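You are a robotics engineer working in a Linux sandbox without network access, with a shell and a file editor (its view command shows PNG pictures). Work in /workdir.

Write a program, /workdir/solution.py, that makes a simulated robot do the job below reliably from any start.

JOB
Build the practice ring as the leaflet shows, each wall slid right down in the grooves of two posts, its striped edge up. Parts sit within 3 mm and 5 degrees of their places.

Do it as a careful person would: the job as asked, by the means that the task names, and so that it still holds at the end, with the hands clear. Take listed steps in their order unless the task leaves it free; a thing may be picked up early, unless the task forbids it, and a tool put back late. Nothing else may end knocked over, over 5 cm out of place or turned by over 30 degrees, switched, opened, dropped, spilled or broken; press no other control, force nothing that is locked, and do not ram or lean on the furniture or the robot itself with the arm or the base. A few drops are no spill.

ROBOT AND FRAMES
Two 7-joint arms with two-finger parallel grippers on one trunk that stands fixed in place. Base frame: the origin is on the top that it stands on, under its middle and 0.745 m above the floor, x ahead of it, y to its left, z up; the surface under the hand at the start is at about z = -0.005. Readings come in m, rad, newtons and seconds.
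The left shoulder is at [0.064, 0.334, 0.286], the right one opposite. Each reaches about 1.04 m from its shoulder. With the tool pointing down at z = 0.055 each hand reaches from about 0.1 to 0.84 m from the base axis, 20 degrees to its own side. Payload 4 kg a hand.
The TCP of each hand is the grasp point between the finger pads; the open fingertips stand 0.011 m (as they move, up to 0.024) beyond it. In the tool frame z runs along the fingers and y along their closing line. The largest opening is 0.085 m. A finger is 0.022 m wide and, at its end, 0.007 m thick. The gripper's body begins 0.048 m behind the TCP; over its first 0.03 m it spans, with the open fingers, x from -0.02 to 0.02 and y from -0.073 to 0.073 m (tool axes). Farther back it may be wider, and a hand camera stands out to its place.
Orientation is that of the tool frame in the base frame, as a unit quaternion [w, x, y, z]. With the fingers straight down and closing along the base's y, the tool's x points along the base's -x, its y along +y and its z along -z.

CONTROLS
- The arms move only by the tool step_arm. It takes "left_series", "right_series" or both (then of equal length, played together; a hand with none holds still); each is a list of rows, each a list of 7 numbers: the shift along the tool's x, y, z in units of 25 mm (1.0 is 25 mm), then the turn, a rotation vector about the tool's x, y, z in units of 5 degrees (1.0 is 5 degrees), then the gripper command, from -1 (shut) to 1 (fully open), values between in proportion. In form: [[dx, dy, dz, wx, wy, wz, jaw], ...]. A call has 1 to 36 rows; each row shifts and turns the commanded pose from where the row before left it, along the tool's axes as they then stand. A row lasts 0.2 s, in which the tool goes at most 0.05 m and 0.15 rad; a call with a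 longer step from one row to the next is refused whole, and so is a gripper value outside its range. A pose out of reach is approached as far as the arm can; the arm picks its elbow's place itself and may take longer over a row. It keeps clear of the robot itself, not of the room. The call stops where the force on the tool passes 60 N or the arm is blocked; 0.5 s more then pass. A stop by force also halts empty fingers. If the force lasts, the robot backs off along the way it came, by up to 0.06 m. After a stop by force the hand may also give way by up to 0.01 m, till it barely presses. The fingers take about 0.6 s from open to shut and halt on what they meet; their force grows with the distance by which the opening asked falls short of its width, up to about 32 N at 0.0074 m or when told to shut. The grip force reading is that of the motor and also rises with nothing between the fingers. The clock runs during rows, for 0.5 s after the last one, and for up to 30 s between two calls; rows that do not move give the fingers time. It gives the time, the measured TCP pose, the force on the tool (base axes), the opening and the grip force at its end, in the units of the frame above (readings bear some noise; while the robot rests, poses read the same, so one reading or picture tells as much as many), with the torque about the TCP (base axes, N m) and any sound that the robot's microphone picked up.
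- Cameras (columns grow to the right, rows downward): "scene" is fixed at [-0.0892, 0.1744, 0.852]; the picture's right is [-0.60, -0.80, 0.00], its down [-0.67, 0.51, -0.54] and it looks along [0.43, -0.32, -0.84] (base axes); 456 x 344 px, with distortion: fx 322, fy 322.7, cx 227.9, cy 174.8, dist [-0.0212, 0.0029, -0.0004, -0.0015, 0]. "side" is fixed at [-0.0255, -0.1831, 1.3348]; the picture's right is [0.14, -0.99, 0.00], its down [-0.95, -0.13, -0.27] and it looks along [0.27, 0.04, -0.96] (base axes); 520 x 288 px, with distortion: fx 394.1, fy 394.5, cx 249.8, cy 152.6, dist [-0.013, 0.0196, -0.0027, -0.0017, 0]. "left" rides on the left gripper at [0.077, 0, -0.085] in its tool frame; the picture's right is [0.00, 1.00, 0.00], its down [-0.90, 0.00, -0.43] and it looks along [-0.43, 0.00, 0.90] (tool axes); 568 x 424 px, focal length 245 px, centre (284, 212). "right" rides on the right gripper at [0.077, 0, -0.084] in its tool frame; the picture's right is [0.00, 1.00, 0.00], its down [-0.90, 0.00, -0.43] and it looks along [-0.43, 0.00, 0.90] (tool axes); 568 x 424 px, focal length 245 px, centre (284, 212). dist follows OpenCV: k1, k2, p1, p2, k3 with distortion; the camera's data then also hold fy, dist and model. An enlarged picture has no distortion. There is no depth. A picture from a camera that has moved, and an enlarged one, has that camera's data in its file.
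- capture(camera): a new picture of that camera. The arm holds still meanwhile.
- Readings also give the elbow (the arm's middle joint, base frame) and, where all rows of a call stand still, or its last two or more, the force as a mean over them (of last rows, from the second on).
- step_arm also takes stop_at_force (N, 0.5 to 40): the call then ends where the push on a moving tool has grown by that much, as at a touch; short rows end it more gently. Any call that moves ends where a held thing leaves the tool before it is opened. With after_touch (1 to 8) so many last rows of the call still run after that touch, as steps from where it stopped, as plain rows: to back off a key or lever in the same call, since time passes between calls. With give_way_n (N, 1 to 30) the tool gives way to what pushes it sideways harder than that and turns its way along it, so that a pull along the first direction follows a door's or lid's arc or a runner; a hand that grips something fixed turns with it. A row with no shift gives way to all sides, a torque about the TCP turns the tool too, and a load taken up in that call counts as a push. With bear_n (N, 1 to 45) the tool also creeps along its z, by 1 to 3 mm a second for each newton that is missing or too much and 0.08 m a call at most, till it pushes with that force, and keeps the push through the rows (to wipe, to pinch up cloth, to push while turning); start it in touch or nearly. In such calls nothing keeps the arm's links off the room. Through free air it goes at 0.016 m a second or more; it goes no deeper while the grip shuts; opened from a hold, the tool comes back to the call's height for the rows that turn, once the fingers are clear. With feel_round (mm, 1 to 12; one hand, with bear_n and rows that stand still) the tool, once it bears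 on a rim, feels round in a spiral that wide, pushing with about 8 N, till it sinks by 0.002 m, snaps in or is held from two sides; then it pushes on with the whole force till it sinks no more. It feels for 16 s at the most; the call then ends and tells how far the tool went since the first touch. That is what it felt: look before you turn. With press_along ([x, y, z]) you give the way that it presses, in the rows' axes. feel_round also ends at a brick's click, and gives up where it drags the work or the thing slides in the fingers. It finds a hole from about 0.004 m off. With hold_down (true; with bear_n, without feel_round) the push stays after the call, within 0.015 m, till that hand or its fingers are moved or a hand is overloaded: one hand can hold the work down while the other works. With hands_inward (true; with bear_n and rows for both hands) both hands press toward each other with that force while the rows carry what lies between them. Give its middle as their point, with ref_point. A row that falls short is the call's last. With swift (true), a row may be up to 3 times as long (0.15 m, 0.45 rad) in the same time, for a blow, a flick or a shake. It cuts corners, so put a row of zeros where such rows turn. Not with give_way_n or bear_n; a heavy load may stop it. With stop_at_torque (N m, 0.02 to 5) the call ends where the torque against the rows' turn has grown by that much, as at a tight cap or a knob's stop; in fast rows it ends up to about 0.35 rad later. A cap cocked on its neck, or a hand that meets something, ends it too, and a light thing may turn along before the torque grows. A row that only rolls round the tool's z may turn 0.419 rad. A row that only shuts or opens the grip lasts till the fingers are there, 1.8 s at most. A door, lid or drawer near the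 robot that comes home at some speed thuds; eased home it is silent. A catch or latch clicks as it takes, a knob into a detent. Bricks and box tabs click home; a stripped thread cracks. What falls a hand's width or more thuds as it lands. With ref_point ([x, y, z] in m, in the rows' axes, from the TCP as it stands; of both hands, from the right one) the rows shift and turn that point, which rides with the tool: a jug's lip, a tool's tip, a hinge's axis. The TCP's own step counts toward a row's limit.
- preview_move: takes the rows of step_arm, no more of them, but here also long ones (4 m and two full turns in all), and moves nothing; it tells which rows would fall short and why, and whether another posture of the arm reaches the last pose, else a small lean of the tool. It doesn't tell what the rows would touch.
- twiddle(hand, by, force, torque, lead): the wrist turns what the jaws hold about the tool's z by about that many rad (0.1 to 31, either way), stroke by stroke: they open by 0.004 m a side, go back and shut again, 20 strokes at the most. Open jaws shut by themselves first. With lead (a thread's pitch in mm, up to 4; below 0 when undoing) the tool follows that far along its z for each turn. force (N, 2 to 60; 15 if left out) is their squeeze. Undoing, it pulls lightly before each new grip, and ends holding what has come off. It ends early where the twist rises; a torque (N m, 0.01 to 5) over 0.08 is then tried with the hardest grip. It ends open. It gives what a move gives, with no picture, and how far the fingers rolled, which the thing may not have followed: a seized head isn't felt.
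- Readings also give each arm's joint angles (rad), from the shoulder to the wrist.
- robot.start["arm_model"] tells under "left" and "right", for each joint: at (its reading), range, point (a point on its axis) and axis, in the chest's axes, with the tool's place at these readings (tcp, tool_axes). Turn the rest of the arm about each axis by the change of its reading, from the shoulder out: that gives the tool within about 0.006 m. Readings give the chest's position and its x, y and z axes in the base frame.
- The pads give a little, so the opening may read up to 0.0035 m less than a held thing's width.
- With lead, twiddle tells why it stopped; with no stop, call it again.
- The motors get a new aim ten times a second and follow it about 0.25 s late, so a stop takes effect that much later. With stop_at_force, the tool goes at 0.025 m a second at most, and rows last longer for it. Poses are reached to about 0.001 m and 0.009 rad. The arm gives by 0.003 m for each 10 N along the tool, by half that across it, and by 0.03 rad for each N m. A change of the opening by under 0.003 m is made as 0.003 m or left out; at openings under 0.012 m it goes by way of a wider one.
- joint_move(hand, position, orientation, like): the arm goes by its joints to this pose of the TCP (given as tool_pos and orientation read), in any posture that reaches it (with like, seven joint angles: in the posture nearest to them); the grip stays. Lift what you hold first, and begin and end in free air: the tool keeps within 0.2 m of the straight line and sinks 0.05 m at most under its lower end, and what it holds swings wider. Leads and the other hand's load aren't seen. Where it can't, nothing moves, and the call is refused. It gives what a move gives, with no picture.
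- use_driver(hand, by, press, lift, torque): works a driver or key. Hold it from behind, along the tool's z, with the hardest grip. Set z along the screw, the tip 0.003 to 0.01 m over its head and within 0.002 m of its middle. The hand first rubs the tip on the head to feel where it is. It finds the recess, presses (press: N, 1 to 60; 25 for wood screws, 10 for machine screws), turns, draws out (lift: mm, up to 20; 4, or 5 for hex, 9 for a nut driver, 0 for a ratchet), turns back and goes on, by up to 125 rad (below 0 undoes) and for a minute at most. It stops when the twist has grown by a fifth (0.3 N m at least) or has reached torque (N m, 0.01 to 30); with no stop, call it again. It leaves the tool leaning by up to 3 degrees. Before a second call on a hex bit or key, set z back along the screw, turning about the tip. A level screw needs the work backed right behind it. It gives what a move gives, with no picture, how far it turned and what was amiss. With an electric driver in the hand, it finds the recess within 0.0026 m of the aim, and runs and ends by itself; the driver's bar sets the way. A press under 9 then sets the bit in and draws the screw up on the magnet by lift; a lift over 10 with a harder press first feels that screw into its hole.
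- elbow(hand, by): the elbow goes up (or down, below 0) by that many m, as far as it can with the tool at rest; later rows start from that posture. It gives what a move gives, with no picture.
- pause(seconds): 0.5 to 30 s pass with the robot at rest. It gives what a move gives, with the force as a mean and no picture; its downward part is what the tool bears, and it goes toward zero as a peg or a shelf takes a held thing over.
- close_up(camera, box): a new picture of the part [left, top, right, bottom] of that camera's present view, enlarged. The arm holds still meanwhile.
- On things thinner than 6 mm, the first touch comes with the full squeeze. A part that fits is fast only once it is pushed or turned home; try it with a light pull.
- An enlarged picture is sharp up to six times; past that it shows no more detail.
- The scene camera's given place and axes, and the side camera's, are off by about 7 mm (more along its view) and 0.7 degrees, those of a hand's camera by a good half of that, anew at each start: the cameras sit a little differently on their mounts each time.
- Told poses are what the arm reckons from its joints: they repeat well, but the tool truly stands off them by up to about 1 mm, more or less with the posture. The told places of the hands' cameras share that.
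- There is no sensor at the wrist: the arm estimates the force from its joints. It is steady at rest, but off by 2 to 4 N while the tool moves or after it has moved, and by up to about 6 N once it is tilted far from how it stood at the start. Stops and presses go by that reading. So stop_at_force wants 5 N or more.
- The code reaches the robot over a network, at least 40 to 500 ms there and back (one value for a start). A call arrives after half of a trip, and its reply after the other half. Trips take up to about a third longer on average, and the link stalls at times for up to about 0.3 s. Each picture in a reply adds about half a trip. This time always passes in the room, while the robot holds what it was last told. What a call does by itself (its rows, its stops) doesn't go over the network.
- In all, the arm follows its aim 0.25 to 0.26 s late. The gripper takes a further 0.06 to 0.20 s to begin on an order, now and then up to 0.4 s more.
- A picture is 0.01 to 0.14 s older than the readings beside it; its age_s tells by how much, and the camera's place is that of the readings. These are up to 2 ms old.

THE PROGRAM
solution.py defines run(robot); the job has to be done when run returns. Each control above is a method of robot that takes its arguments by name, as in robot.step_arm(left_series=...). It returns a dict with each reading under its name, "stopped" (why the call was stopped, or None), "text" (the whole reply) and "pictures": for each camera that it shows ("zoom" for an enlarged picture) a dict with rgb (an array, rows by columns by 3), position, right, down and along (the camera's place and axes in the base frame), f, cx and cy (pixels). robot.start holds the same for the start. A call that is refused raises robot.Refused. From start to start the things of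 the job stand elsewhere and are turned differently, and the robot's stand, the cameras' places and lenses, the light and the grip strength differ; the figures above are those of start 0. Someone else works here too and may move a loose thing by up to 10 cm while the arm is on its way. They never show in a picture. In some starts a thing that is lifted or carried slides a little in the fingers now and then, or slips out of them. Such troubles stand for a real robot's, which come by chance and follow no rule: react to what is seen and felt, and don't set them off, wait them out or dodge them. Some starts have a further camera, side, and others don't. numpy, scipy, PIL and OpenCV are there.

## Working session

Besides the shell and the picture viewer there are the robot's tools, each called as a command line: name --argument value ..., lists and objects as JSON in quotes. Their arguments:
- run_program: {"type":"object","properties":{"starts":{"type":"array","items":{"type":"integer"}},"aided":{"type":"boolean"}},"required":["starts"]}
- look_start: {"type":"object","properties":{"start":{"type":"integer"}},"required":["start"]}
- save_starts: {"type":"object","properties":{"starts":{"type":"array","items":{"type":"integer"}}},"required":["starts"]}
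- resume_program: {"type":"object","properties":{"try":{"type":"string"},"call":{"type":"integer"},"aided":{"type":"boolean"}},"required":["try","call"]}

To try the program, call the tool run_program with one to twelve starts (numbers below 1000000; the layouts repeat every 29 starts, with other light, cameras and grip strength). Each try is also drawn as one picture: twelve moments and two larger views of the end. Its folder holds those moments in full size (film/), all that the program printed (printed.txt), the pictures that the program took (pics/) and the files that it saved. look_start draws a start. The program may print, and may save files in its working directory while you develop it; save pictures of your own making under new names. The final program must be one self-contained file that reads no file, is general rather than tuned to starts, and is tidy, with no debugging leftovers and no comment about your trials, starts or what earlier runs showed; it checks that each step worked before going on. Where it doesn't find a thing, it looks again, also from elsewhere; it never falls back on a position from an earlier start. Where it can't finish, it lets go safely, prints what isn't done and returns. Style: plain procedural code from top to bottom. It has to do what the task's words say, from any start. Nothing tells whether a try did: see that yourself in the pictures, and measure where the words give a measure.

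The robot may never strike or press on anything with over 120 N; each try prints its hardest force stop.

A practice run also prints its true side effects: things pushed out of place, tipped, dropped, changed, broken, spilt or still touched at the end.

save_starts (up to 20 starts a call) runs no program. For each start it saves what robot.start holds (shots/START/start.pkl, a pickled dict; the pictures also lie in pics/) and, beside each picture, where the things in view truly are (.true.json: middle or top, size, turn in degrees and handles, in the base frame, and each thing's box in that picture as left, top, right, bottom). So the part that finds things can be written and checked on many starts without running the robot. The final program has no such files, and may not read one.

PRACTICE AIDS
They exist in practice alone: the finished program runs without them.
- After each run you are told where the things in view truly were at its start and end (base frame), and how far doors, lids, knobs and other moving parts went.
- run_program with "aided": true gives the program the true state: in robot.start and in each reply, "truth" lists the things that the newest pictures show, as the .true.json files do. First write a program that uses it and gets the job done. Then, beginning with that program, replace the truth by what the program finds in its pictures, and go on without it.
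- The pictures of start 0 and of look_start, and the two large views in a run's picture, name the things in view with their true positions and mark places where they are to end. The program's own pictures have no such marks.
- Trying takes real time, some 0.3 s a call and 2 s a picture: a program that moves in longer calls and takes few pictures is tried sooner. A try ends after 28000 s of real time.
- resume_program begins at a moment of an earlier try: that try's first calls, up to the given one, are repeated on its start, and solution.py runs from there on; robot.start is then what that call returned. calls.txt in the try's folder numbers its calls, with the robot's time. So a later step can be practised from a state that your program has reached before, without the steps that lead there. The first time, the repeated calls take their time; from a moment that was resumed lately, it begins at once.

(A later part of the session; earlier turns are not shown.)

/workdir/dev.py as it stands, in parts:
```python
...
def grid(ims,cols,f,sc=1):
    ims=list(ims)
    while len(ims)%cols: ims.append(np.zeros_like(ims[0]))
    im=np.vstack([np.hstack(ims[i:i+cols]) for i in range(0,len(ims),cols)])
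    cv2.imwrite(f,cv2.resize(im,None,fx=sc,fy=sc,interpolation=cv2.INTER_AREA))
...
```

run_program --starts '[4061,4062,4064,4065,4066,4067,4068,4069,4072,4077,4081,4085]'

```text
start 4061: the program ran to its end; ended at 1001 s after 564 calls; force stops 0; side effects: none; picture: runs/028_start4061/film.png
truly, at the start (base frame, m): practice ring board middle [0.223, 0.075, 0.012], turned -78.0 degrees; corner post middle [-0.028, 0.27, 0.029], turned 26.0 degrees; ring wall middle [0.279, -0.123, 0.032], turned -10.0 degrees; corner post middle [0.061, 0.227, 0.029], turned -116.0 degrees; ring wall middle [0.273, -0.158, 0.032], turned -10.0 degrees; corner post middle [0.165, 0.243, 0.029], turned 167.0 degrees; ring wall middle [0.267, -0.193, 0.032], turned -10.0 degrees; corner post middle [0.192, 0.352, 0.029], turned -156.0 degrees; ring wall middle [0.261, -0.229, 0.032], turned -10.0 degrees; pit lid middle [0.254, 0.308, 0.0], turned -149.0 degrees; small yellow tyre middle [0.252, 0.403, -0.001], turned 178.0 degrees; leaflet middle [0.474, 0.126, 0.124], turned -73.0 degrees; wall holder middle [0.27, -0.176, 0.005], turned -100.0 degrees
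truly, at the end (base frame, m): practice ring board middle [0.223, 0.075, 0.012], turned -77.0 degrees; corner post middle [0.299, 0.194, 0.033], turned -168.0 degrees; ring wall middle [0.202, 0.173, 0.038], turned -168.0 degrees; corner post middle [0.147, -0.045, 0.033], turned 12.0 degrees; ring wall middle [0.126, 0.054, 0.038], turned 102.0 degrees; corner post middle [0.104, 0.151, 0.033], turned -78.0 degrees; ring wall middle [0.245, -0.023, 0.038], turned 13.0 degrees; corner post middle [0.342, -0.001, 0.033], turned 103.0 degrees; ring wall middle [0.321, 0.097, 0.038], turned 103.0 degrees; pit lid middle [0.277, 0.087, 0.004], turned -168.0 degrees; small yellow tyre middle [0.21, 0.134, 0.017], turned -140.0 degrees
The ring is built.

start 4062: the program ran to its end; ended at 1418 s after 692 calls; force stops 0; side effects: none; picture: runs/028_start4062/film.png
truly, at the start (base frame, m): practice ring board middle [0.285, 0.021, 0.018], turned -99.0 degrees; corner post middle [0.072, 0.236, 0.035], turned -177.0 degrees; ring wall middle [0.309, -0.189, 0.038], turned 22.0 degrees; corner post middle [0.017, 0.215, 0.035], turned -177.0 degrees; ring wall middle [0.322, -0.222, 0.038], turned 22.0 degrees; corner post middle [0.023, 0.123, 0.035], turned 66.0 degrees; ring wall middle [0.336, -0.256, 0.038], turned 22.0 degrees; corner post middle [0.268, 0.205, 0.035], turned -49.0 degrees; ring wall middle [0.35, -0.289, 0.038], turned 22.0 degrees; pit lid middle [0.336, 0.21, 0.006], turned -98.0 degrees; small yellow tyre middle [0.143, 0.285, 0.005], turned -146.0 degrees; leaflet middle [0.544, 0.016, 0.131], turned -89.0 degrees; wall holder middle [0.329, -0.239, 0.011], turned -68.0 degrees; steel thumb nut middle [0.32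, 0.362, 0.005], turned 91.0 degrees
truly, at the end (base frame, m): practice ring board middle [0.285, 0.021, 0.018], turned -99.0 degrees; corner post middle [0.368, -0.094, 0.039], turned 81.0 degrees; ring wall middle [0.27, -0.077, 0.044], turned 170.0 degrees; corner post middle [0.203, 0.137, 0.039], turned -99.0 degrees; ring wall middle [0.384, 0.005, 0.044], turned 81.0 degrees; corner post middle [0.171, -0.061, 0.039], turned -9.0 degrees; ring wall middle [0.302, 0.121, 0.044], turned 171.0 degrees; corner post middle [0.4, 0.104, 0.039], turned 169.0 degrees; ring wall middle [0.187, 0.038, 0.044], turned 81.0 degrees; pit lid middle [0.34, 0.013, 0.01], turned 170.0 degrees; small yellow tyre middle [0.296, 0.081, 0.023], turned 55.0 degrees
The post slipped out of the fingers and has to be found again.
The ring is built.

start 4064: the program ran to its end; ended at 1045 s after 605 calls; force stops 0; side effects: none; picture: runs/028_start4064/film.png
truly, at the start (base frame, m): practice ring board middle [0.289, -0.019, 0.018], turned -102.0 degrees; corner post middle [0.245, 0.171, 0.035], turned -47.0 degrees; ring wall middle [0.282, -0.226, 0.038], turned -3.0 degrees; corner post middle [0.329, 0.3, 0.035], turned -6.0 degrees; ring wall middle [0.28, -0.262, 0.038], turned -3.0 degrees; corner post middle [0.423, 0.156, 0.035], turned 2.0 degrees; ring wall middle [0.279, -0.298, 0.038], turned -3.0 degrees; corner post middle [0.316, 0.166, 0.035], turned 55.0 degrees; ring wall middle [0.277, -0.334, 0.038], turned -3.0 degrees; pit lid middle [0.37, 0.223, 0.006], turned 32.0 degrees; small yellow tyre middle [0.17, 0.247, 0.005], turned -104.0 degrees; leaflet middle [0.584, -0.018, 0.131], turned -97.0 degrees; wall holder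 middle [0.28, -0.28, 0.011], turned -93.0 degrees; steel thumb nut middle [0.398, 0.338, 0.005], turned 86.0 degrees
truly, at the end (base frame, m): practice ring board middle [0.289, -0.019, 0.018], turned -102.0 degrees; corner post middle [0.408, 0.058, 0.039], turned 168.0 degrees; ring wall middle [0.192, 0.002, 0.044], turned 78.0 degrees; corner post middle [0.17, -0.096, 0.039], turned -12.0 degrees; ring wall middle [0.31, 0.079, 0.044], turned 168.0 degrees; corner post middle [0.366, -0.137, 0.039], turned 78.0 degrees; ring wall middle [0.268, -0.116, 0.044], turned -12.0 degrees; corner post middle [0.212, 0.1, 0.039], turned -102.0 degrees; ring wall middle [0.388, -0.039, 0.044], turned -102.0 degrees; pit lid middle [0.343, -0.03, 0.01], turned 78.0 degrees; small yellow tyre middle [0.301, 0.04, 0.023], turned -176.0 degrees
The ring is built.

start 4065: the program ran to its end; ended at 1294 s after 717 calls; force stops 0; side effects: none; picture: runs/028_start4065/film.png
truly, at the start (base frame, m): practice ring board middle [0.44, -0.444, 0.015], turned -135.0 degrees; corner post middle [0.233, -0.395, 0.032], turned -31.0 degrees; ring wall middle [0.566, -0.613, 0.035], turned 19.0 degrees; corner post middle [0.223, -0.332, 0.032], turned 130.0 degrees; ring wall middle [0.577, -0.647, 0.035], turned 19.0 degrees; corner post middle [0.338, -0.27, 0.032], turned -27.0 degrees; ring wall middle [0.589, -0.681, 0.035], turned 19.0 degrees; corner post middle [0.282, -0.256, 0.032], turned -31.0 degrees; ring wall middle [0.601, -0.715, 0.035], turned 19.0 degrees; pit lid middle [0.439, -0.19, 0.003], turned -50.0 degrees; small yellow tyre middle [0.458, -0.075, 0.002], turned 15.0 degrees; wall holder middle [0.583, -0.664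, 0.008], turned -71.0 degrees; steel thumb nut middle [0.352, -0.071, 0.002], turned 128.0 degrees; leaflet middle [0.729, -0.293, 0.128], turned -60.0 degrees; steel thumb nut middle [0.318, -0.027, 0.002], turned 128.0 degrees; white gear middle [0.282, -0.087, 0.003], turned -52.0 degrees
truly, at the end (base frame, m): practice ring board middle [0.44, -0.444, 0.015], turned -135.0 degrees; corner post middle [0.582, -0.444, 0.036], turned 134.0 degrees; ring wall middle [0.37, -0.372, 0.041], turned 45.0 degrees; corner post middle [0.441, -0.302, 0.036], turned -135.0 degrees; ring wall middle [0.512, -0.373, 0.041], turned 135.0 degrees; corner post middle [0.439, -0.585, 0.036], turned 46.0 degrees; ring wall middle [0.369, -0.515, 0.041], turned 135.0 degrees; corner post middle [0.299, -0.443, 0.036], turned -46.0 degrees; ring wall middle [0.511, -0.515, 0.041], turned 45.0 degrees; pit lid middle [0.479, -0.484, 0.007], turned 135.0 degrees; small yellow tyre middle [0.484, -0.402, 0.02], turned -30.0 degrees
The lid slipped out of the fingers and has to be found again.
The lid slipped out of the fingers and has to be found again.
The ring is built.

start 4066: the program ran to its end; ended at 847 s after 544 calls; force stops 0; side effects: none; picture: runs/028_start4066/film.png
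truly, at the start (base frame, m): practice ring board middle [0.406, -0.451, 0.02], turned 123.0 degrees; corner post middle [0.277, -0.345, 0.037], turned -54.0 degrees; ring wall middle [0.552, -0.597, 0.04], turned 0.0 degrees; corner post middle [0.349, -0.231, 0.037], turned -150.0 degrees; ring wall middle [0.552, -0.633, 0.04], turned 0.0 degrees; corner post middle [0.449, -0.24, 0.037], turned 62.0 degrees; ring wall middle [0.552, -0.669, 0.04], turned 0.0 degrees; corner post middle [0.268, -0.153, 0.037], turned -107.0 degrees; ring wall middle [0.552, -0.705, 0.04], turned 0.0 degrees; pit lid middle [0.404, -0.194, 0.008], turned -107.0 degrees; small yellow tyre middle [0.334, -0.297, 0.007], turned -96.0 degrees; leaflet middle [0.625, -0.218, 0.133], turned -70.0 degrees; steel thumb nut middle [0.347, -0.057, 0.007], turned 120.0 degrees; steel thumb nut middle [0.319, -0.009, 0.007], turned 120.0 degrees; leaflet middle [0.414, 0.214, 0.133], turned -60.0 degrees; white gear middle [0.276, -0.063, 0.008], turned -60.0 degrees
truly, at the end (base frame, m): practice ring board middle [0.406, -0.451, 0.02], turned 123.0 degrees; corner post middle [0.268, -0.421, 0.041], turned -57.0 degrees; ring wall middle [0.49, -0.397, 0.046], turned 123.0 degrees; corner post middle [0.436, -0.313, 0.041], turned -147.0 degrees; ring wall middle [0.322, -0.505, 0.046], turned -58.0 degrees; corner post middle [0.376, -0.59, 0.041], turned 33.0 degrees; ring wall middle [0.352, -0.367, 0.046], turned 33.0 degrees; corner post middle [0.544, -0.481, 0.041], turned 123.0 degrees; ring wall middle [0.459, -0.535, 0.046], turned -147.0 degrees; pit lid middle [0.36, -0.482, 0.012], turned 33.0 degrees; small yellow tyre middle [0.439, -0.502, 0.025], turned 50.0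 degrees
The ring is built.

start 4067: the program ran to its end; ended at 977 s after 530 calls; force stops 0; side effects: none; picture: runs/028_start4067/film.png
truly, at the start (base frame, m): practice ring board middle [0.298, -0.032, 0.017], turned -93.0 degrees; corner post middle [0.229, 0.186, 0.034], turned -106.0 degrees; ring wall middle [0.328, -0.249, 0.037], turned -13.0 degrees; corner post middle [0.086, 0.135, 0.034], turned 29.0 degrees; ring wall middle [0.321, -0.284, 0.037], turned -13.0 degrees; corner post middle [0.306, 0.225, 0.034], turned 74.0 degrees; ring wall middle [0.313, -0.319, 0.037], turned -13.0 degrees; corner post middle [0.17, 0.208, 0.034], turned 130.0 degrees; ring wall middle [0.305, -0.354, 0.037], turned -13.0 degrees; pit lid middle [0.388, 0.174, 0.005], turned -55.0 degrees; small yellow tyre middle [0.314, 0.164, 0.004], turned 144.0 degrees; leaflet middle [0.572, 0.031, 0.13], turned -83.0 degrees; wall holder middle [0.317, -0.302, 0.01], turned -103.0 degrees
truly, at the end (base frame, m): practice ring board middle [0.298, -0.032, 0.017], turned -93.0 degrees; corner post middle [0.202, 0.073, 0.038], turned -93.0 degrees; ring wall middle [0.198, -0.027, 0.043], turned 87.0 degrees; corner post middle [0.403, 0.064, 0.038], turned 177.0 degrees; ring wall middle [0.294, -0.131, 0.043], turned -2.0 degrees; corner post middle [0.193, -0.127, 0.038], turned -2.0 degrees; ring wall middle [0.398, -0.035, 0.043], turned -93.0 degrees; corner post middle [0.394, -0.136, 0.038], turned 87.0 degrees; ring wall middle [0.303, 0.069, 0.043], turned 178.0 degrees; pit lid middle [0.352, -0.034, 0.009], turned -93.0 degrees; small yellow tyre middle [0.301, 0.028, 0.022], turned 139.0 degrees
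The post didn't go home and has to be gripped anew.
The post slipped out of the fingers and has to be found again.
The ring is built.

start 4068: the program ran to its end; ended at 777 s after 453 calls; force stops 0; side effects: none; picture: runs/028_start4068/film.png
truly, at the start (base frame, m): practice ring board middle [0.517, -0.448, 0.015], turned -153.0 degrees; corner post middle [0.214, -0.35, 0.032], turned -153.0 degrees; ring wall middle [0.551, -0.678, 0.035], turned 48.0 degrees; corner post middle [0.284, -0.385, 0.032], turned -87.0 degrees; ring wall middle [0.578, -0.702, 0.035], turned 48.0 degrees; corner post middle [0.42, -0.279, 0.032], turned -143.0 degrees; ring wall middle [0.605, -0.727, 0.035], turned 48.0 degrees; corner post middle [0.368, -0.274, 0.032], turned -157.0 degrees; ring wall middle [0.631, -0.751, 0.035], turned 48.0 degrees; pit lid middle [0.451, -0.208, 0.003], turned 97.0 degrees; small yellow tyre middle [0.316, -0.25, 0.002], turned -170.0 degrees; wall holder middle [0.591, -0.714, 0.008], turned -42.0 degrees; steel thumb nut middle [0.339, -0.068, 0.002], turned 121.0 degrees; steel thumb nut middle [0.368, -0.115, 0.002], turned 121.0 degrees; white gear middle [0.297, -0.123, 0.003], turned -59.0 degrees; leaflet middle [0.429, 0.157, 0.128], turned -59.0 degrees
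truly, at the end (base frame, m): practice ring board middle [0.517, -0.448, 0.015], turned -153.0 degrees; corner post middle [0.474, -0.583, 0.036], turned 27.0 degrees; ring wall middle [0.563, -0.538, 0.041], turned 27.0 degrees; corner post middle [0.652, -0.491, 0.036], turned 118.0 degrees; ring wall middle [0.606, -0.402, 0.041], turned 117.0 degrees; corner post middle [0.561, -0.313, 0.036], turned -153.0 degrees; ring wall middle [0.472, -0.359, 0.041], turned -153.0 degrees; corner post middle [0.382, -0.405, 0.036], turned -63.0 degrees; ring wall middle [0.428, -0.495, 0.041], turned -63.0 degrees; pit lid middle [0.542, -0.497, 0.007], turned 27.0 degrees; small yellow tyre middle [0.571, -0.421, 0.02], turned 37.0 degrees
The ring is built.

start 4069: the program ran to its end; ended at 1037 s after 471 calls; force stops 0; side effects: none; picture: runs/028_start4069/film.png
truly, at the start (base frame, m): practice ring board middle [0.338, 0.021, 0.013], turned -89.0 degrees; corner post middle [0.248, 0.22, 0.03], turned 170.0 degrees; ring wall middle [0.338, -0.191, 0.033], turned -14.0 degrees; corner post middle [0.094, 0.085, 0.03], turned -54.0 degrees; ring wall middle [0.33, -0.226, 0.033], turned -14.0 degrees; corner post middle [0.294, 0.229, 0.03], turned -139.0 degrees; ring wall middle [0.321, -0.261, 0.033], turned -14.0 degrees; corner post middle [0.236, 0.282, 0.03], turned 2.0 degrees; ring wall middle [0.312, -0.296, 0.033], turned -14.0 degrees; pit lid middle [0.422, 0.218, 0.001], turned -16.0 degrees; small yellow tyre middle [0.168, 0.142, 0.0], turned 30.0 degrees; leaflet middle [0.593, 0.002, 0.126], turned -87.0 degrees; wall holder middle [0.325, -0.243, 0.006], turned -104.0 degrees
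truly, at the end (base frame, m): practice ring board middle [0.338, 0.021, 0.013], turned -89.0 degrees; corner post middle [0.436, 0.124, 0.034], turned -179.0 degrees; ring wall middle [0.341, -0.078, 0.039], turned 1.0 degrees; corner post middle [0.44, -0.076, 0.034], turned 91.0 degrees; ring wall middle [0.237, 0.019, 0.039], turned 91.0 degrees; corner post middle [0.24, -0.081, 0.034], turned 1.0 degrees; ring wall middle [0.336, 0.122, 0.039], turned -178.0 degrees; corner post middle [0.236, 0.119, 0.034], turned -89.0 degrees; ring wall middle [0.438, 0.025, 0.039], turned -89.0 degrees; pit lid middle [0.392, 0.022, 0.005], turned -89.0 degrees; small yellow tyre middle [0.336, 0.081, 0.018], turned -59.0 degrees
The ring is built.

start 4072: the program ran to its end; ended at 874 s after 535 calls; force stops 0; side effects: none; picture: runs/028_start4072/film.png
truly, at the start (base frame, m): practice ring board middle [0.266, -0.051, 0.018], turned -98.0 degrees; corner post middle [0.146, 0.153, 0.035], turned 27.0 degrees; ring wall middle [0.256, -0.233, 0.038], turned -11.0 degrees; corner post middle [0.109, 0.251, 0.035], turned 139.0 degrees; ring wall middle [0.249, -0.268, 0.038], turned -11.0 degrees; corner post middle [0.338, 0.122, 0.035], turned 58.0 degrees; ring wall middle [0.242, -0.303, 0.038], turned -11.0 degrees; corner post middle [0.294, 0.195, 0.035], turned 164.0 degrees; ring wall middle [0.235, -0.339, 0.038], turned -11.0 degrees; pit lid middle [0.429, 0.13, 0.006], turned 69.0 degrees; small yellow tyre middle [0.352, 0.226, 0.005], turned 94.0 degrees; leaflet middle [0.53, -0.071, 0.131], turned -102.0 degrees; wall holder middle [0.246, -0.286, 0.011], turned -101.0 degrees
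truly, at the end (base frame, m): practice ring board middle [0.266, -0.051, 0.018], turned -98.0 degrees; corner post middle [0.379, 0.034, 0.039], turned 172.0 degrees; ring wall middle [0.28, 0.048, 0.044], turned -8.0 degrees; corner post middle [0.181, 0.063, 0.039], turned -98.0 degrees; ring wall middle [0.252, -0.15, 0.044], turned 172.0 degrees; corner post middle [0.152, -0.136, 0.039], turned -8.0 degrees; ring wall middle [0.365, -0.065, 0.044], turned -98.0 degrees; corner post middle [0.351, -0.164, 0.039], turned 81.0 degrees; ring wall middle [0.166, -0.037, 0.044], turned 82.0 degrees; pit lid middle [0.321, -0.058, 0.01], turned -8.0 degrees; small yellow tyre middle [0.274, 0.008, 0.023], turned -5.0 degrees
The ring is built.

start 4077: the program ran to its end; ended at 894 s after 519 calls; force stops 0; side effects: none; picture: runs/028_start4077/film.png
truly, at the start (base frame, m): practice ring board middle [0.353, -0.007, 0.015], turned -99.0 degrees; corner post middle [0.298, 0.205, 0.032], turned 14.0 degrees; ring wall middle [0.205, -0.195, 0.035], turned 15.0 degrees; corner post middle [0.255, 0.278, 0.032], turned 139.0 degrees; ring wall middle [0.214, -0.23, 0.035], turned 15.0 degrees; corner post middle [0.382, 0.159, 0.032], turned -173.0 degrees; ring wall middle [0.224, -0.264, 0.035], turned 15.0 degrees; corner post middle [0.335, 0.29, 0.032], turned 166.0 degrees; ring wall middle [0.233, -0.299, 0.035], turned 15.0 degrees; pit lid middle [0.453, 0.161, 0.003], turned -91.0 degrees; small yellow tyre middle [0.245, 0.222, 0.002], turned -25.0 degrees; leaflet middle [0.611, -0.037, 0.128], turned -101.0 degrees; wall holder middle [0.219, -0.247, 0.008], turned -75.0 degrees; steel thumb nut middle [0.458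, 0.34, 0.002], turned 80.0 degrees
truly, at the end (base frame, m): practice ring board middle [0.354, -0.007, 0.015], turned -99.0 degrees; corner post middle [0.468, 0.077, 0.036], turned 171.0 degrees; ring wall middle [0.368, 0.092, 0.041], turned -9.0 degrees; corner post middle [0.239, -0.09, 0.036], turned -8.0 degrees; ring wall middle [0.254, 0.01, 0.041], turned -99.0 degrees; corner post middle [0.437, -0.121, 0.036], turned 81.0 degrees; ring wall middle [0.338, -0.106, 0.041], turned 171.0 degrees; corner post middle [0.27, 0.108, 0.036], turned -99.0 degrees; ring wall middle [0.452, -0.023, 0.041], turned 81.0 degrees; pit lid middle [0.408, -0.016, 0.007], turned 171.0 degrees; small yellow tyre middle [0.363, 0.053, 0.02], turned -33.0 degrees
The ring is built.

start 4081: the program ran to its end; ended at 1348 s after 675 calls; force stops 0; side effects: none; picture: runs/028_start4081/film.png
truly, at the start (base frame, m): practice ring board middle [0.304, 0.085, 0.015], turned -81.0 degrees; corner post middle [0.102, 0.053, 0.032], turned -47.0 degrees; ring wall middle [0.311, -0.118, 0.035], turned 9.0 degrees; corner post middle [-0.016, 0.237, 0.032], turned -179.0 degrees; ring wall middle [0.317, -0.153, 0.035], turned 9.0 degrees; corner post middle [0.101, 0.175, 0.032], turned 32.0 degrees; ring wall middle [0.323, -0.189, 0.035], turned 9.0 degrees; corner post middle [0.112, 0.238, 0.032], turned 64.0 degrees; ring wall middle [0.328, -0.224, 0.035], turned 9.0 degrees; pit lid middle [0.231, 0.3, 0.003], turned -84.0 degrees; small yellow tyre middle [0.305, 0.369, 0.002], turned -83.0 degrees; wall holder middle [0.32, -0.171, 0.008], turned -81.0 degrees; leaflet middle [0.544, 0.16, 0.128], turned -75.0 degrees
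truly, at the end (base frame, m): practice ring board middle [0.304, 0.085, 0.015], turned -81.0 degrees; corner post middle [0.418, 0.002, 0.036], turned 99.0 degrees; ring wall middle [0.32, -0.014, 0.041], turned 9.0 degrees; corner post middle [0.189, 0.168, 0.036], turned -81.0 degrees; ring wall middle [0.288, 0.184, 0.041], turned -171.0 degrees; corner post middle [0.387, 0.199, 0.036], turned -171.0 degrees; ring wall middle [0.403, 0.101, 0.041], turned -81.0 degrees; corner post middle [0.221, -0.03, 0.036], turned 10.0 degrees; ring wall middle [0.205, 0.07, 0.041], turned 99.0 degrees; pit lid middle [0.358, 0.093, 0.007], turned 99.0 degrees; small yellow tyre middle [0.295, 0.144, 0.02], turned -102.0 degrees
The post slipped out of the fingers and has to be found again.
The ring is built.

start 4085: the program ran to its end; ended at 1022 s after 555 calls; force stops 0; side effects: none; picture: runs/028_start4085/film.png
truly, at the start (base frame, m): practice ring board middle [0.295, -0.052, 0.015], turned -95.0 degrees; corner post middle [0.084, 0.006, 0.032], turned 1.0 degrees; ring wall middle [0.204, -0.256, 0.035], turned 8.0 degrees; corner post middle [0.336, 0.225, 0.032], turned -79.0 degrees; ring wall middle [0.209, -0.292, 0.035], turned 8.0 degrees; corner post middle [0.275, 0.108, 0.032], turned -164.0 degrees; ring wall middle [0.215, -0.328, 0.035], turned 8.0 degrees; corner post middle [0.188, 0.134, 0.032], turned -29.0 degrees; ring wall middle [0.22, -0.363, 0.035], turned 8.0 degrees; pit lid middle [0.387, 0.142, 0.003], turned -98.0 degrees; small yellow tyre middle [0.311, 0.158, 0.002], turned 57.0 degrees; leaflet middle [0.535, -0.119, 0.127], turned -95.0 degrees; wall holder middle [0.212, -0.31, 0.008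], turned -82.0 degrees; steel thumb nut middle [0.384, 0.295, 0.002], turned 86.0 degrees; white gear middle [0.322, 0.329, 0.003], turned -94.0 degrees; steel thumb nut middle [0.388, 0.349, 0.002], turned 86.0 degrees
truly, at the end (base frame, m): practice ring board middle [0.295, -0.052, 0.015], turned -95.0 degrees; corner post middle [0.404, 0.039, 0.036], turned 175.0 degrees; ring wall middle [0.305, 0.048, 0.041], turned 175.0 degrees; corner post middle [0.386, -0.16, 0.036], turned 86.0 degrees; ring wall middle [0.195, -0.043, 0.041], turned -95.0 degrees; corner post middle [0.187, -0.143, 0.036], turned -5.0 degrees; ring wall middle [0.287, -0.152, 0.041], turned 175.0 degrees; corner post middle [0.205, 0.056, 0.036], turned -96.0 degrees; ring wall middle [0.395, -0.06, 0.041], turned -95.0 degrees; pit lid middle [0.35, -0.057, 0.007], turned -95.0 degrees; small yellow tyre middle [0.301, 0.007, 0.02], turned -39.0 degrees
The ring is built.
```

```bash
cd /workdir && cat > chk.py <<'P'
import numpy as np
# board; post, wall x4; lid; tyre  (mm, degrees)
E={4061:"223 75 12 -77;299 194 33 -168;202 173 38 -168;147 -45 33 12;126 54 38 102;104 151 33 -78;245 -23 38 13;342 -1 33 103;321 97 38 103;277 87 4 -168;210 134 17 0",
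4062:"285 21 18 -99;368 -94 39 81;270 -77 44 170;203 137 39 -99;384 5 44 81;171 -61 39 -9;302 121 44 171;400 104 39 169;187 38 44 81;340 13 10 170;296 81 23 0",
4064:"289 -19 18 -102;408 58 39 168;192 2 44 78;170 -96 39 -12;310 79 44 168;366 -137 39 78;268 -116 44 -12;212 100 39 -102;388 -39 44 -102;343 -30 10 78;301 40 23 0",
4065:"440 -444 15 -135;582 -444 36 134;370 -372 41 45;441 -302 36 -135;512 -373 41 135;439 -585 36 46;369 -515 41 135;299 -443 36 -46;511 -515 41 45;479 -484 7 135;484 -402 20 0",
4066:"406 -451 20 123;268 -421 41 -57;490 -397 46 123;436 -313 41 -147;322 -505 46 -58;376 -590 41 33;352 -367 46 33;544 -481 41 123;459 -535 46 -147;360 -482 12 33;439 -502 25 0",
4067:"298 -32 17 -93;202 73 38 -93;198 -27 43 87;403 64 38 177;294 -131 43 -2;193 -127 38 -2;398 -35 43 -93;394 -136 38 87;303 69 43 178;352 -34 9 -93;301 28 22 0",
4068:"517 -448 15 -153;474 -583 36 27;563 -538 41 27;652 -491 36 118;606 -402 41 117;561 -313 36 -153;472 -359 41 -153;382 -405 36 -63;428 -495 41 -63;542 -497 7 27;571 -421 20 0",
4069:"338 21 13 -89;436 124 34 -179;341 -78 39 1;440 -76 34 91;237 19 39 91;240 -81 34 1;336 122 39 -178;236 119 34 -89;438 25 39 -89;392 22 5 -89;336 81 18 0",
4072:"266 -51 18 -98;379 34 39 172;280 48 44 -8;181 63 39 -98;252 -150 44 172;152 -136 39 -8;365 -65 44 -98;351 -164 39 81;166 -37 44 82;321 -58 10 -8;274 8 23 0",
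4077:"354 -7 15 -99;468 77 36 171;368 92 41 -9;239 -90 36 -8;254 10 41 -99;437 -121 36 81;338 -106 41 171;270 108 36 -99;452 -23 41 81;408 -16 7 171;363 53 20 0",
4081:"304 85 15 -81;418 2 36 99;320 -14 41 9;189 168 36 -81;288 184 41 -171;387 199 36 -171;403 101 41 -81;221 -30 36 10;205 70 41 99;358 93 7 99;295 144 20 0",
4085:"295 -52 15 -95;404 39 36 175;305 48 41 175;386 -160 36 86;195 -43 41 -95;187 -143 36 -5;287 -152 41 175;205 56 36 -96;395 -60 41 -95;350 -57 7 -95;301 7 20 0"}
G={'post':([(-100,-100,21,0),(100,-100,21,90),(100,100,21,180),(-100,100,21,270)],360),'wall':([(0,-100,26,0),(100,0,26,90),(0,100,26,0),(-100,0,26,90)],180),'lid':([(0,55,-8,0)],90),'tyre':([(-60,0,5,0)],1)}
for s,t in E.items():
    A=np.array([x.split() for x in t.split(';')],float);b=A[0];a=np.radians(b[3]);R=np.array([[np.cos(a),np.sin(a)],[-np.sin(a),np.cos(a)]]);D=[];used=set()
    for k,p in zip(['post','wall']*4+['lid','tyre'],A[1:]-b):
        q=np.r_[R@p[:2],p[2]];g=min(G[k][0],key=lambda g:np.linalg.norm(q-g[:3]));P=G[k][1];used.add(g)
        D.append((np.linalg.norm(q-g[:3]),abs((p[3]-g[3]+P/2)%P-P/2)))
    print(s,len(used),np.max(D,0).round(1))
P
python3 chk.py; cmp solution.py runs/028_start4061/solution.py && echo same; ls runs/028_start4061/film; python3 - <<'P'
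import glob,cv2,numpy as np
from dev import grid
ims=[]
for d in sorted(glob.glob('runs/028_*')):
    fs=sorted((f for f in glob.glob(d+'/pics/*.png') if 'zoom' not in f),key=lambda f:int(f.split('/')[-1].split('_')[0]))
    im=cv2.resize(cv2.imread(fs[-1]),(568,424))[::-1,::-1].copy();cv2.putText(im,d[-4:],(3,24),0,0.8,(0,255,0),2);ims.append(im)
grid(ims,4,'v/a.png',0.8)
P
```

```text
4061 10 [1.6 1. ]
4062 10 [1.9 2. ]
4064 10 [1.4 0. ]
4065 10 [1.6 1. ]
4066 10 [1.5 1. ]
4067 10 [2.2 1. ]
4068 10 [1.6 1. ]
4069 10 [2.3 1. ]
4072 10 [1.1 1. ]
4077 10 [1.8 1. ]
4081 10 [0.7 1. ]
4085 10 [1.3 1. ]
same
00_0s.png
01_42s.png
02_78s.png
03_120s.png
04_177s.png
05_244s.png
06_305s.png
07_427s.png
08_601s.png
09_753s.png
10_883s.png
11_1001s.png
```

View /workdir/v/a.png

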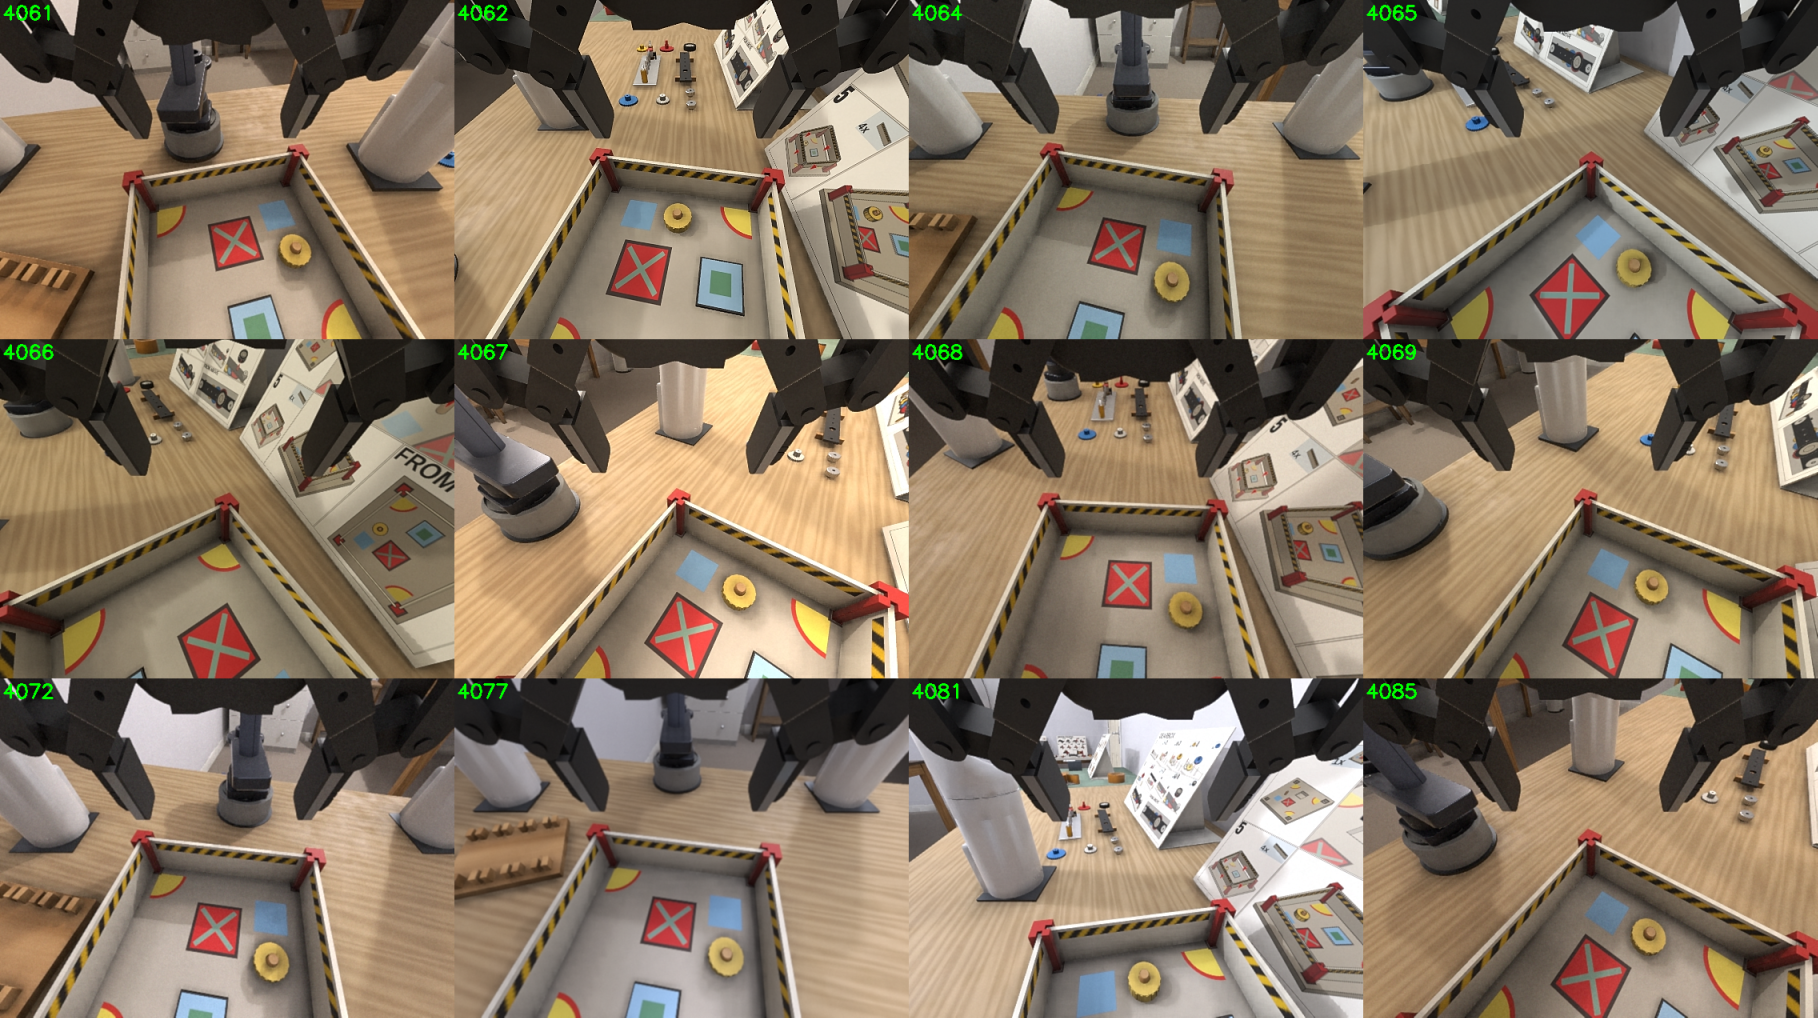

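View /workdir/runs/028_start4067/film.png

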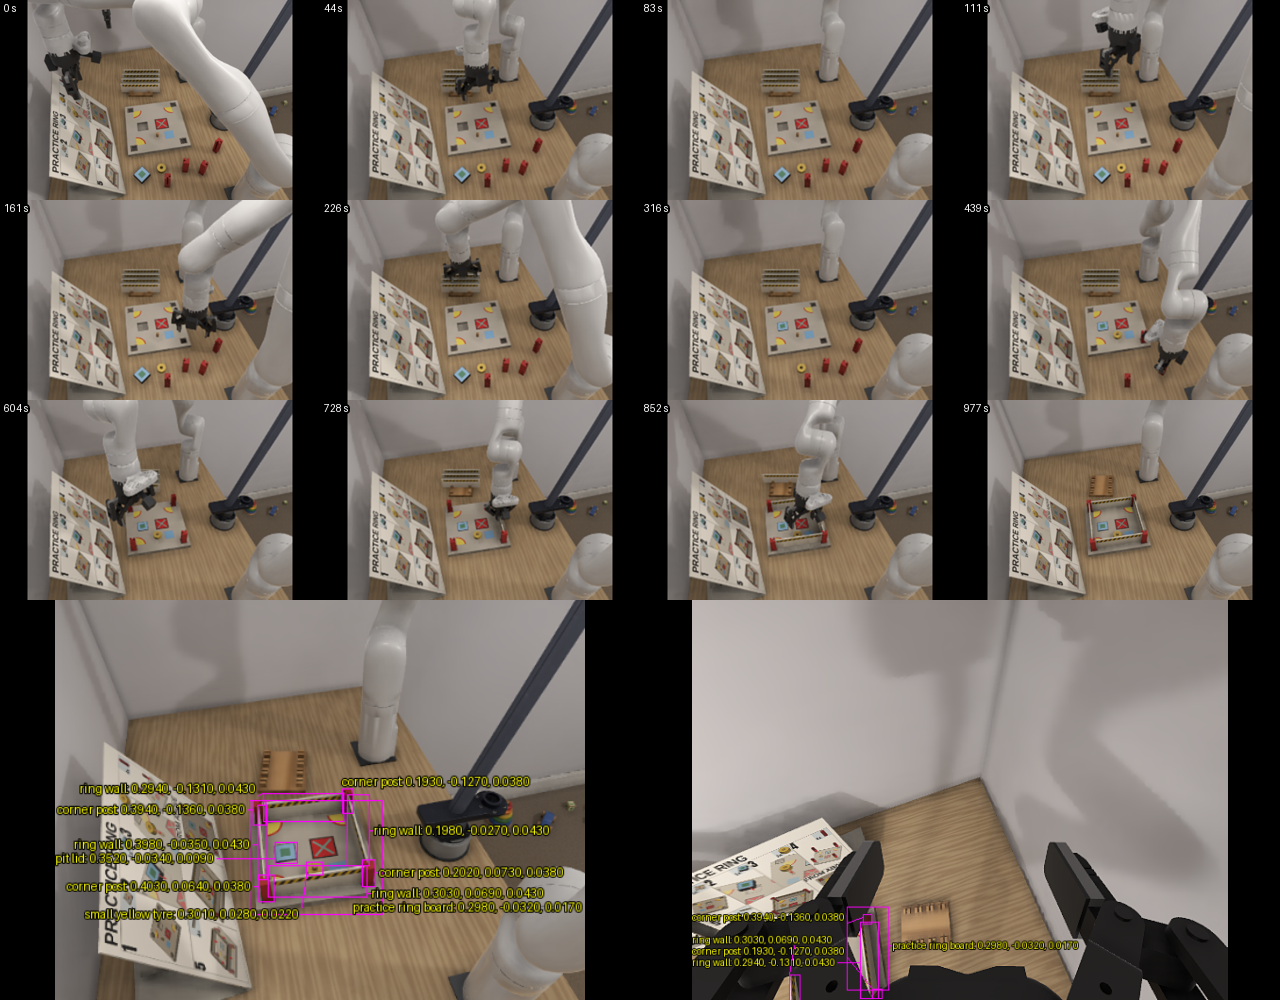

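```bash
cd /workdir && python3 - <<'P'
import glob,cv2,numpy as np
from dev import grid
ims=[]
for d in sorted(glob.glob('runs/028_*')):
    im=cv2.imread(sorted(glob.glob(d+'/film/11_*'))[0]);f=im.astype(int)
    m=((f[...,2]>1.9*f[...,1])&(f[...,2]>70)).astype(np.float32)
    y,x=np.unravel_index(cv2.GaussianBlur(m,(0,0),im.shape[1]/12).argmax(),m.shape);r=int(im.shape[1]*.17)
    c=cv2.resize(cv2.getRectSubPix(im,(2*r,2*r),(float(x),float(y))),(400,400),interpolation=cv2.INTER_CUBIC);cv2.putText(c,d[-4:],(3,24),0,0.8,(0,255,0),2);ims.append(c)
grid(ims,4,'v/b.png',1)
P
```

```text
(no output)
```

View /workdir/v/b.png

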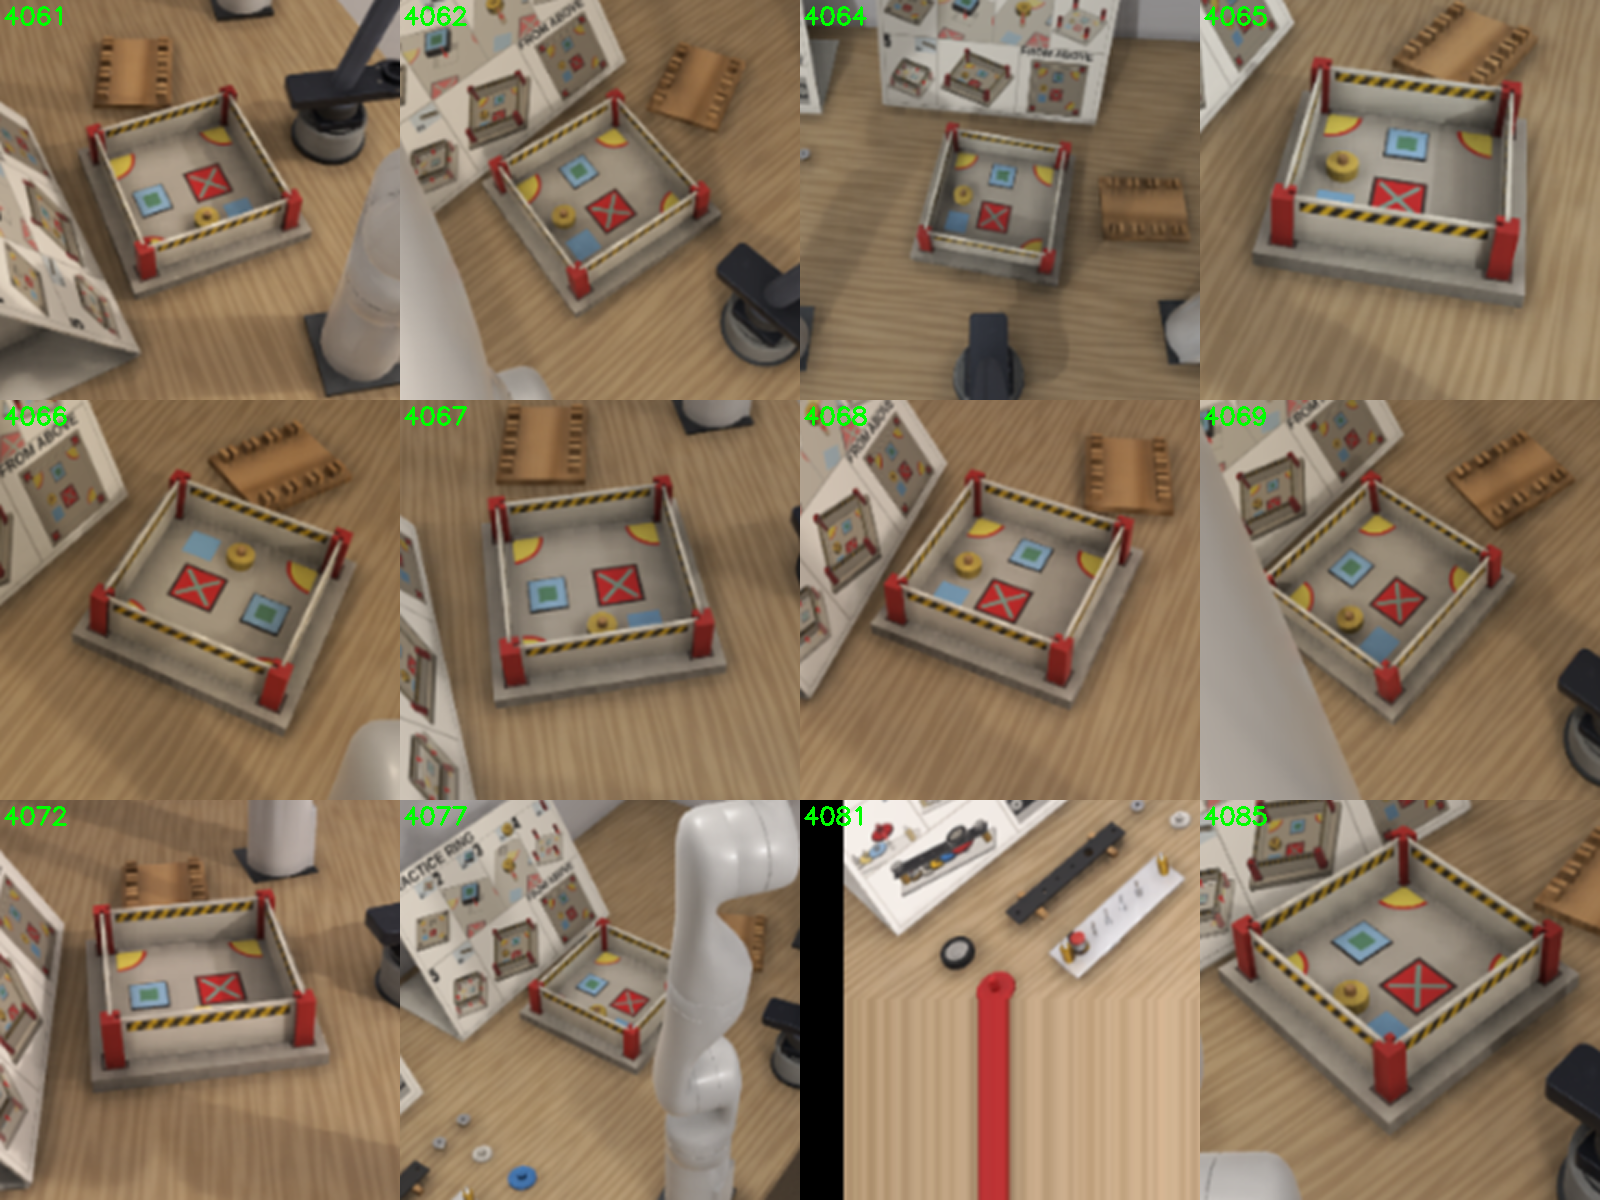

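```bash
cd /workdir && python3 -c "
import glob,cv2
im=cv2.imread(glob.glob('runs/028_start4081/film/11_*')[0]);cv2.imwrite('v/b.png',cv2.resize(im,None,fx=2,fy=2,interpolation=cv2.INTER_CUBIC))"; cmp solution.py runs/028_start4081/solution.py && echo same
```

```text
same
```

View /workdir/v/b.png

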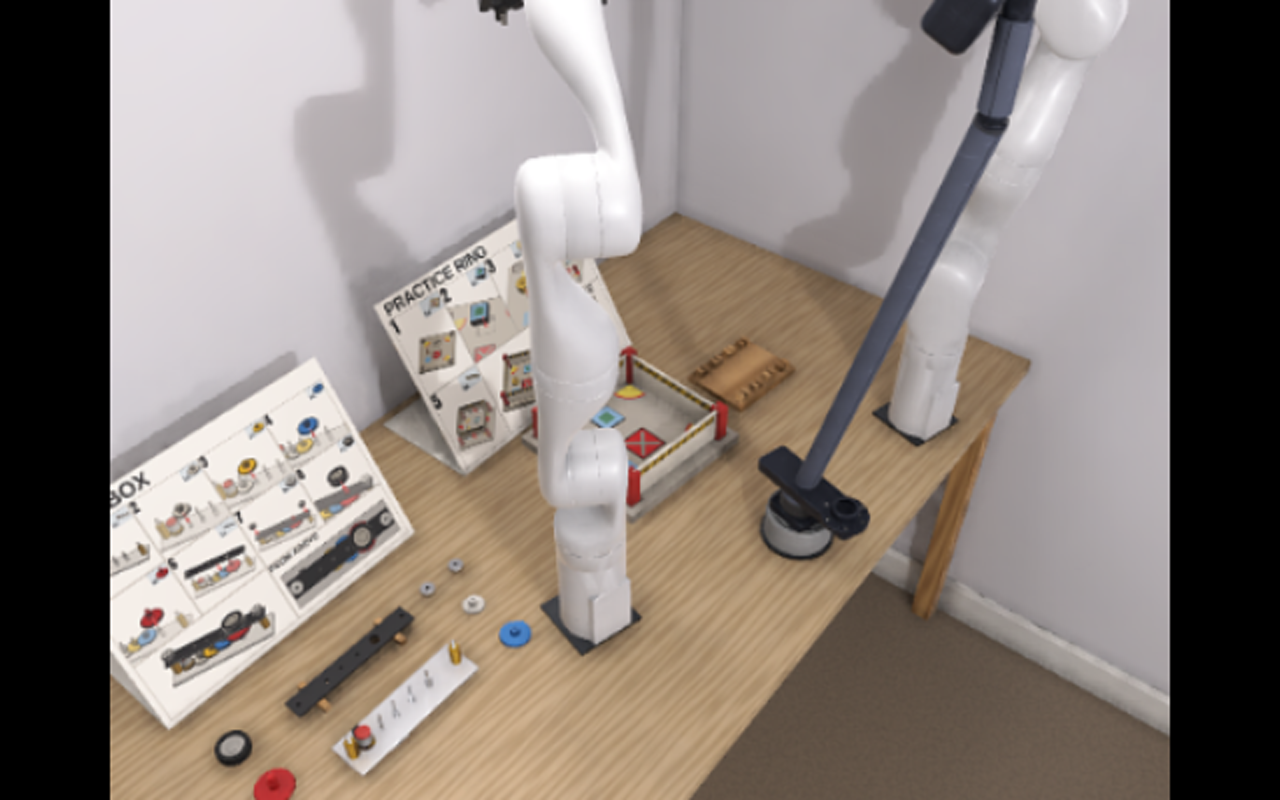

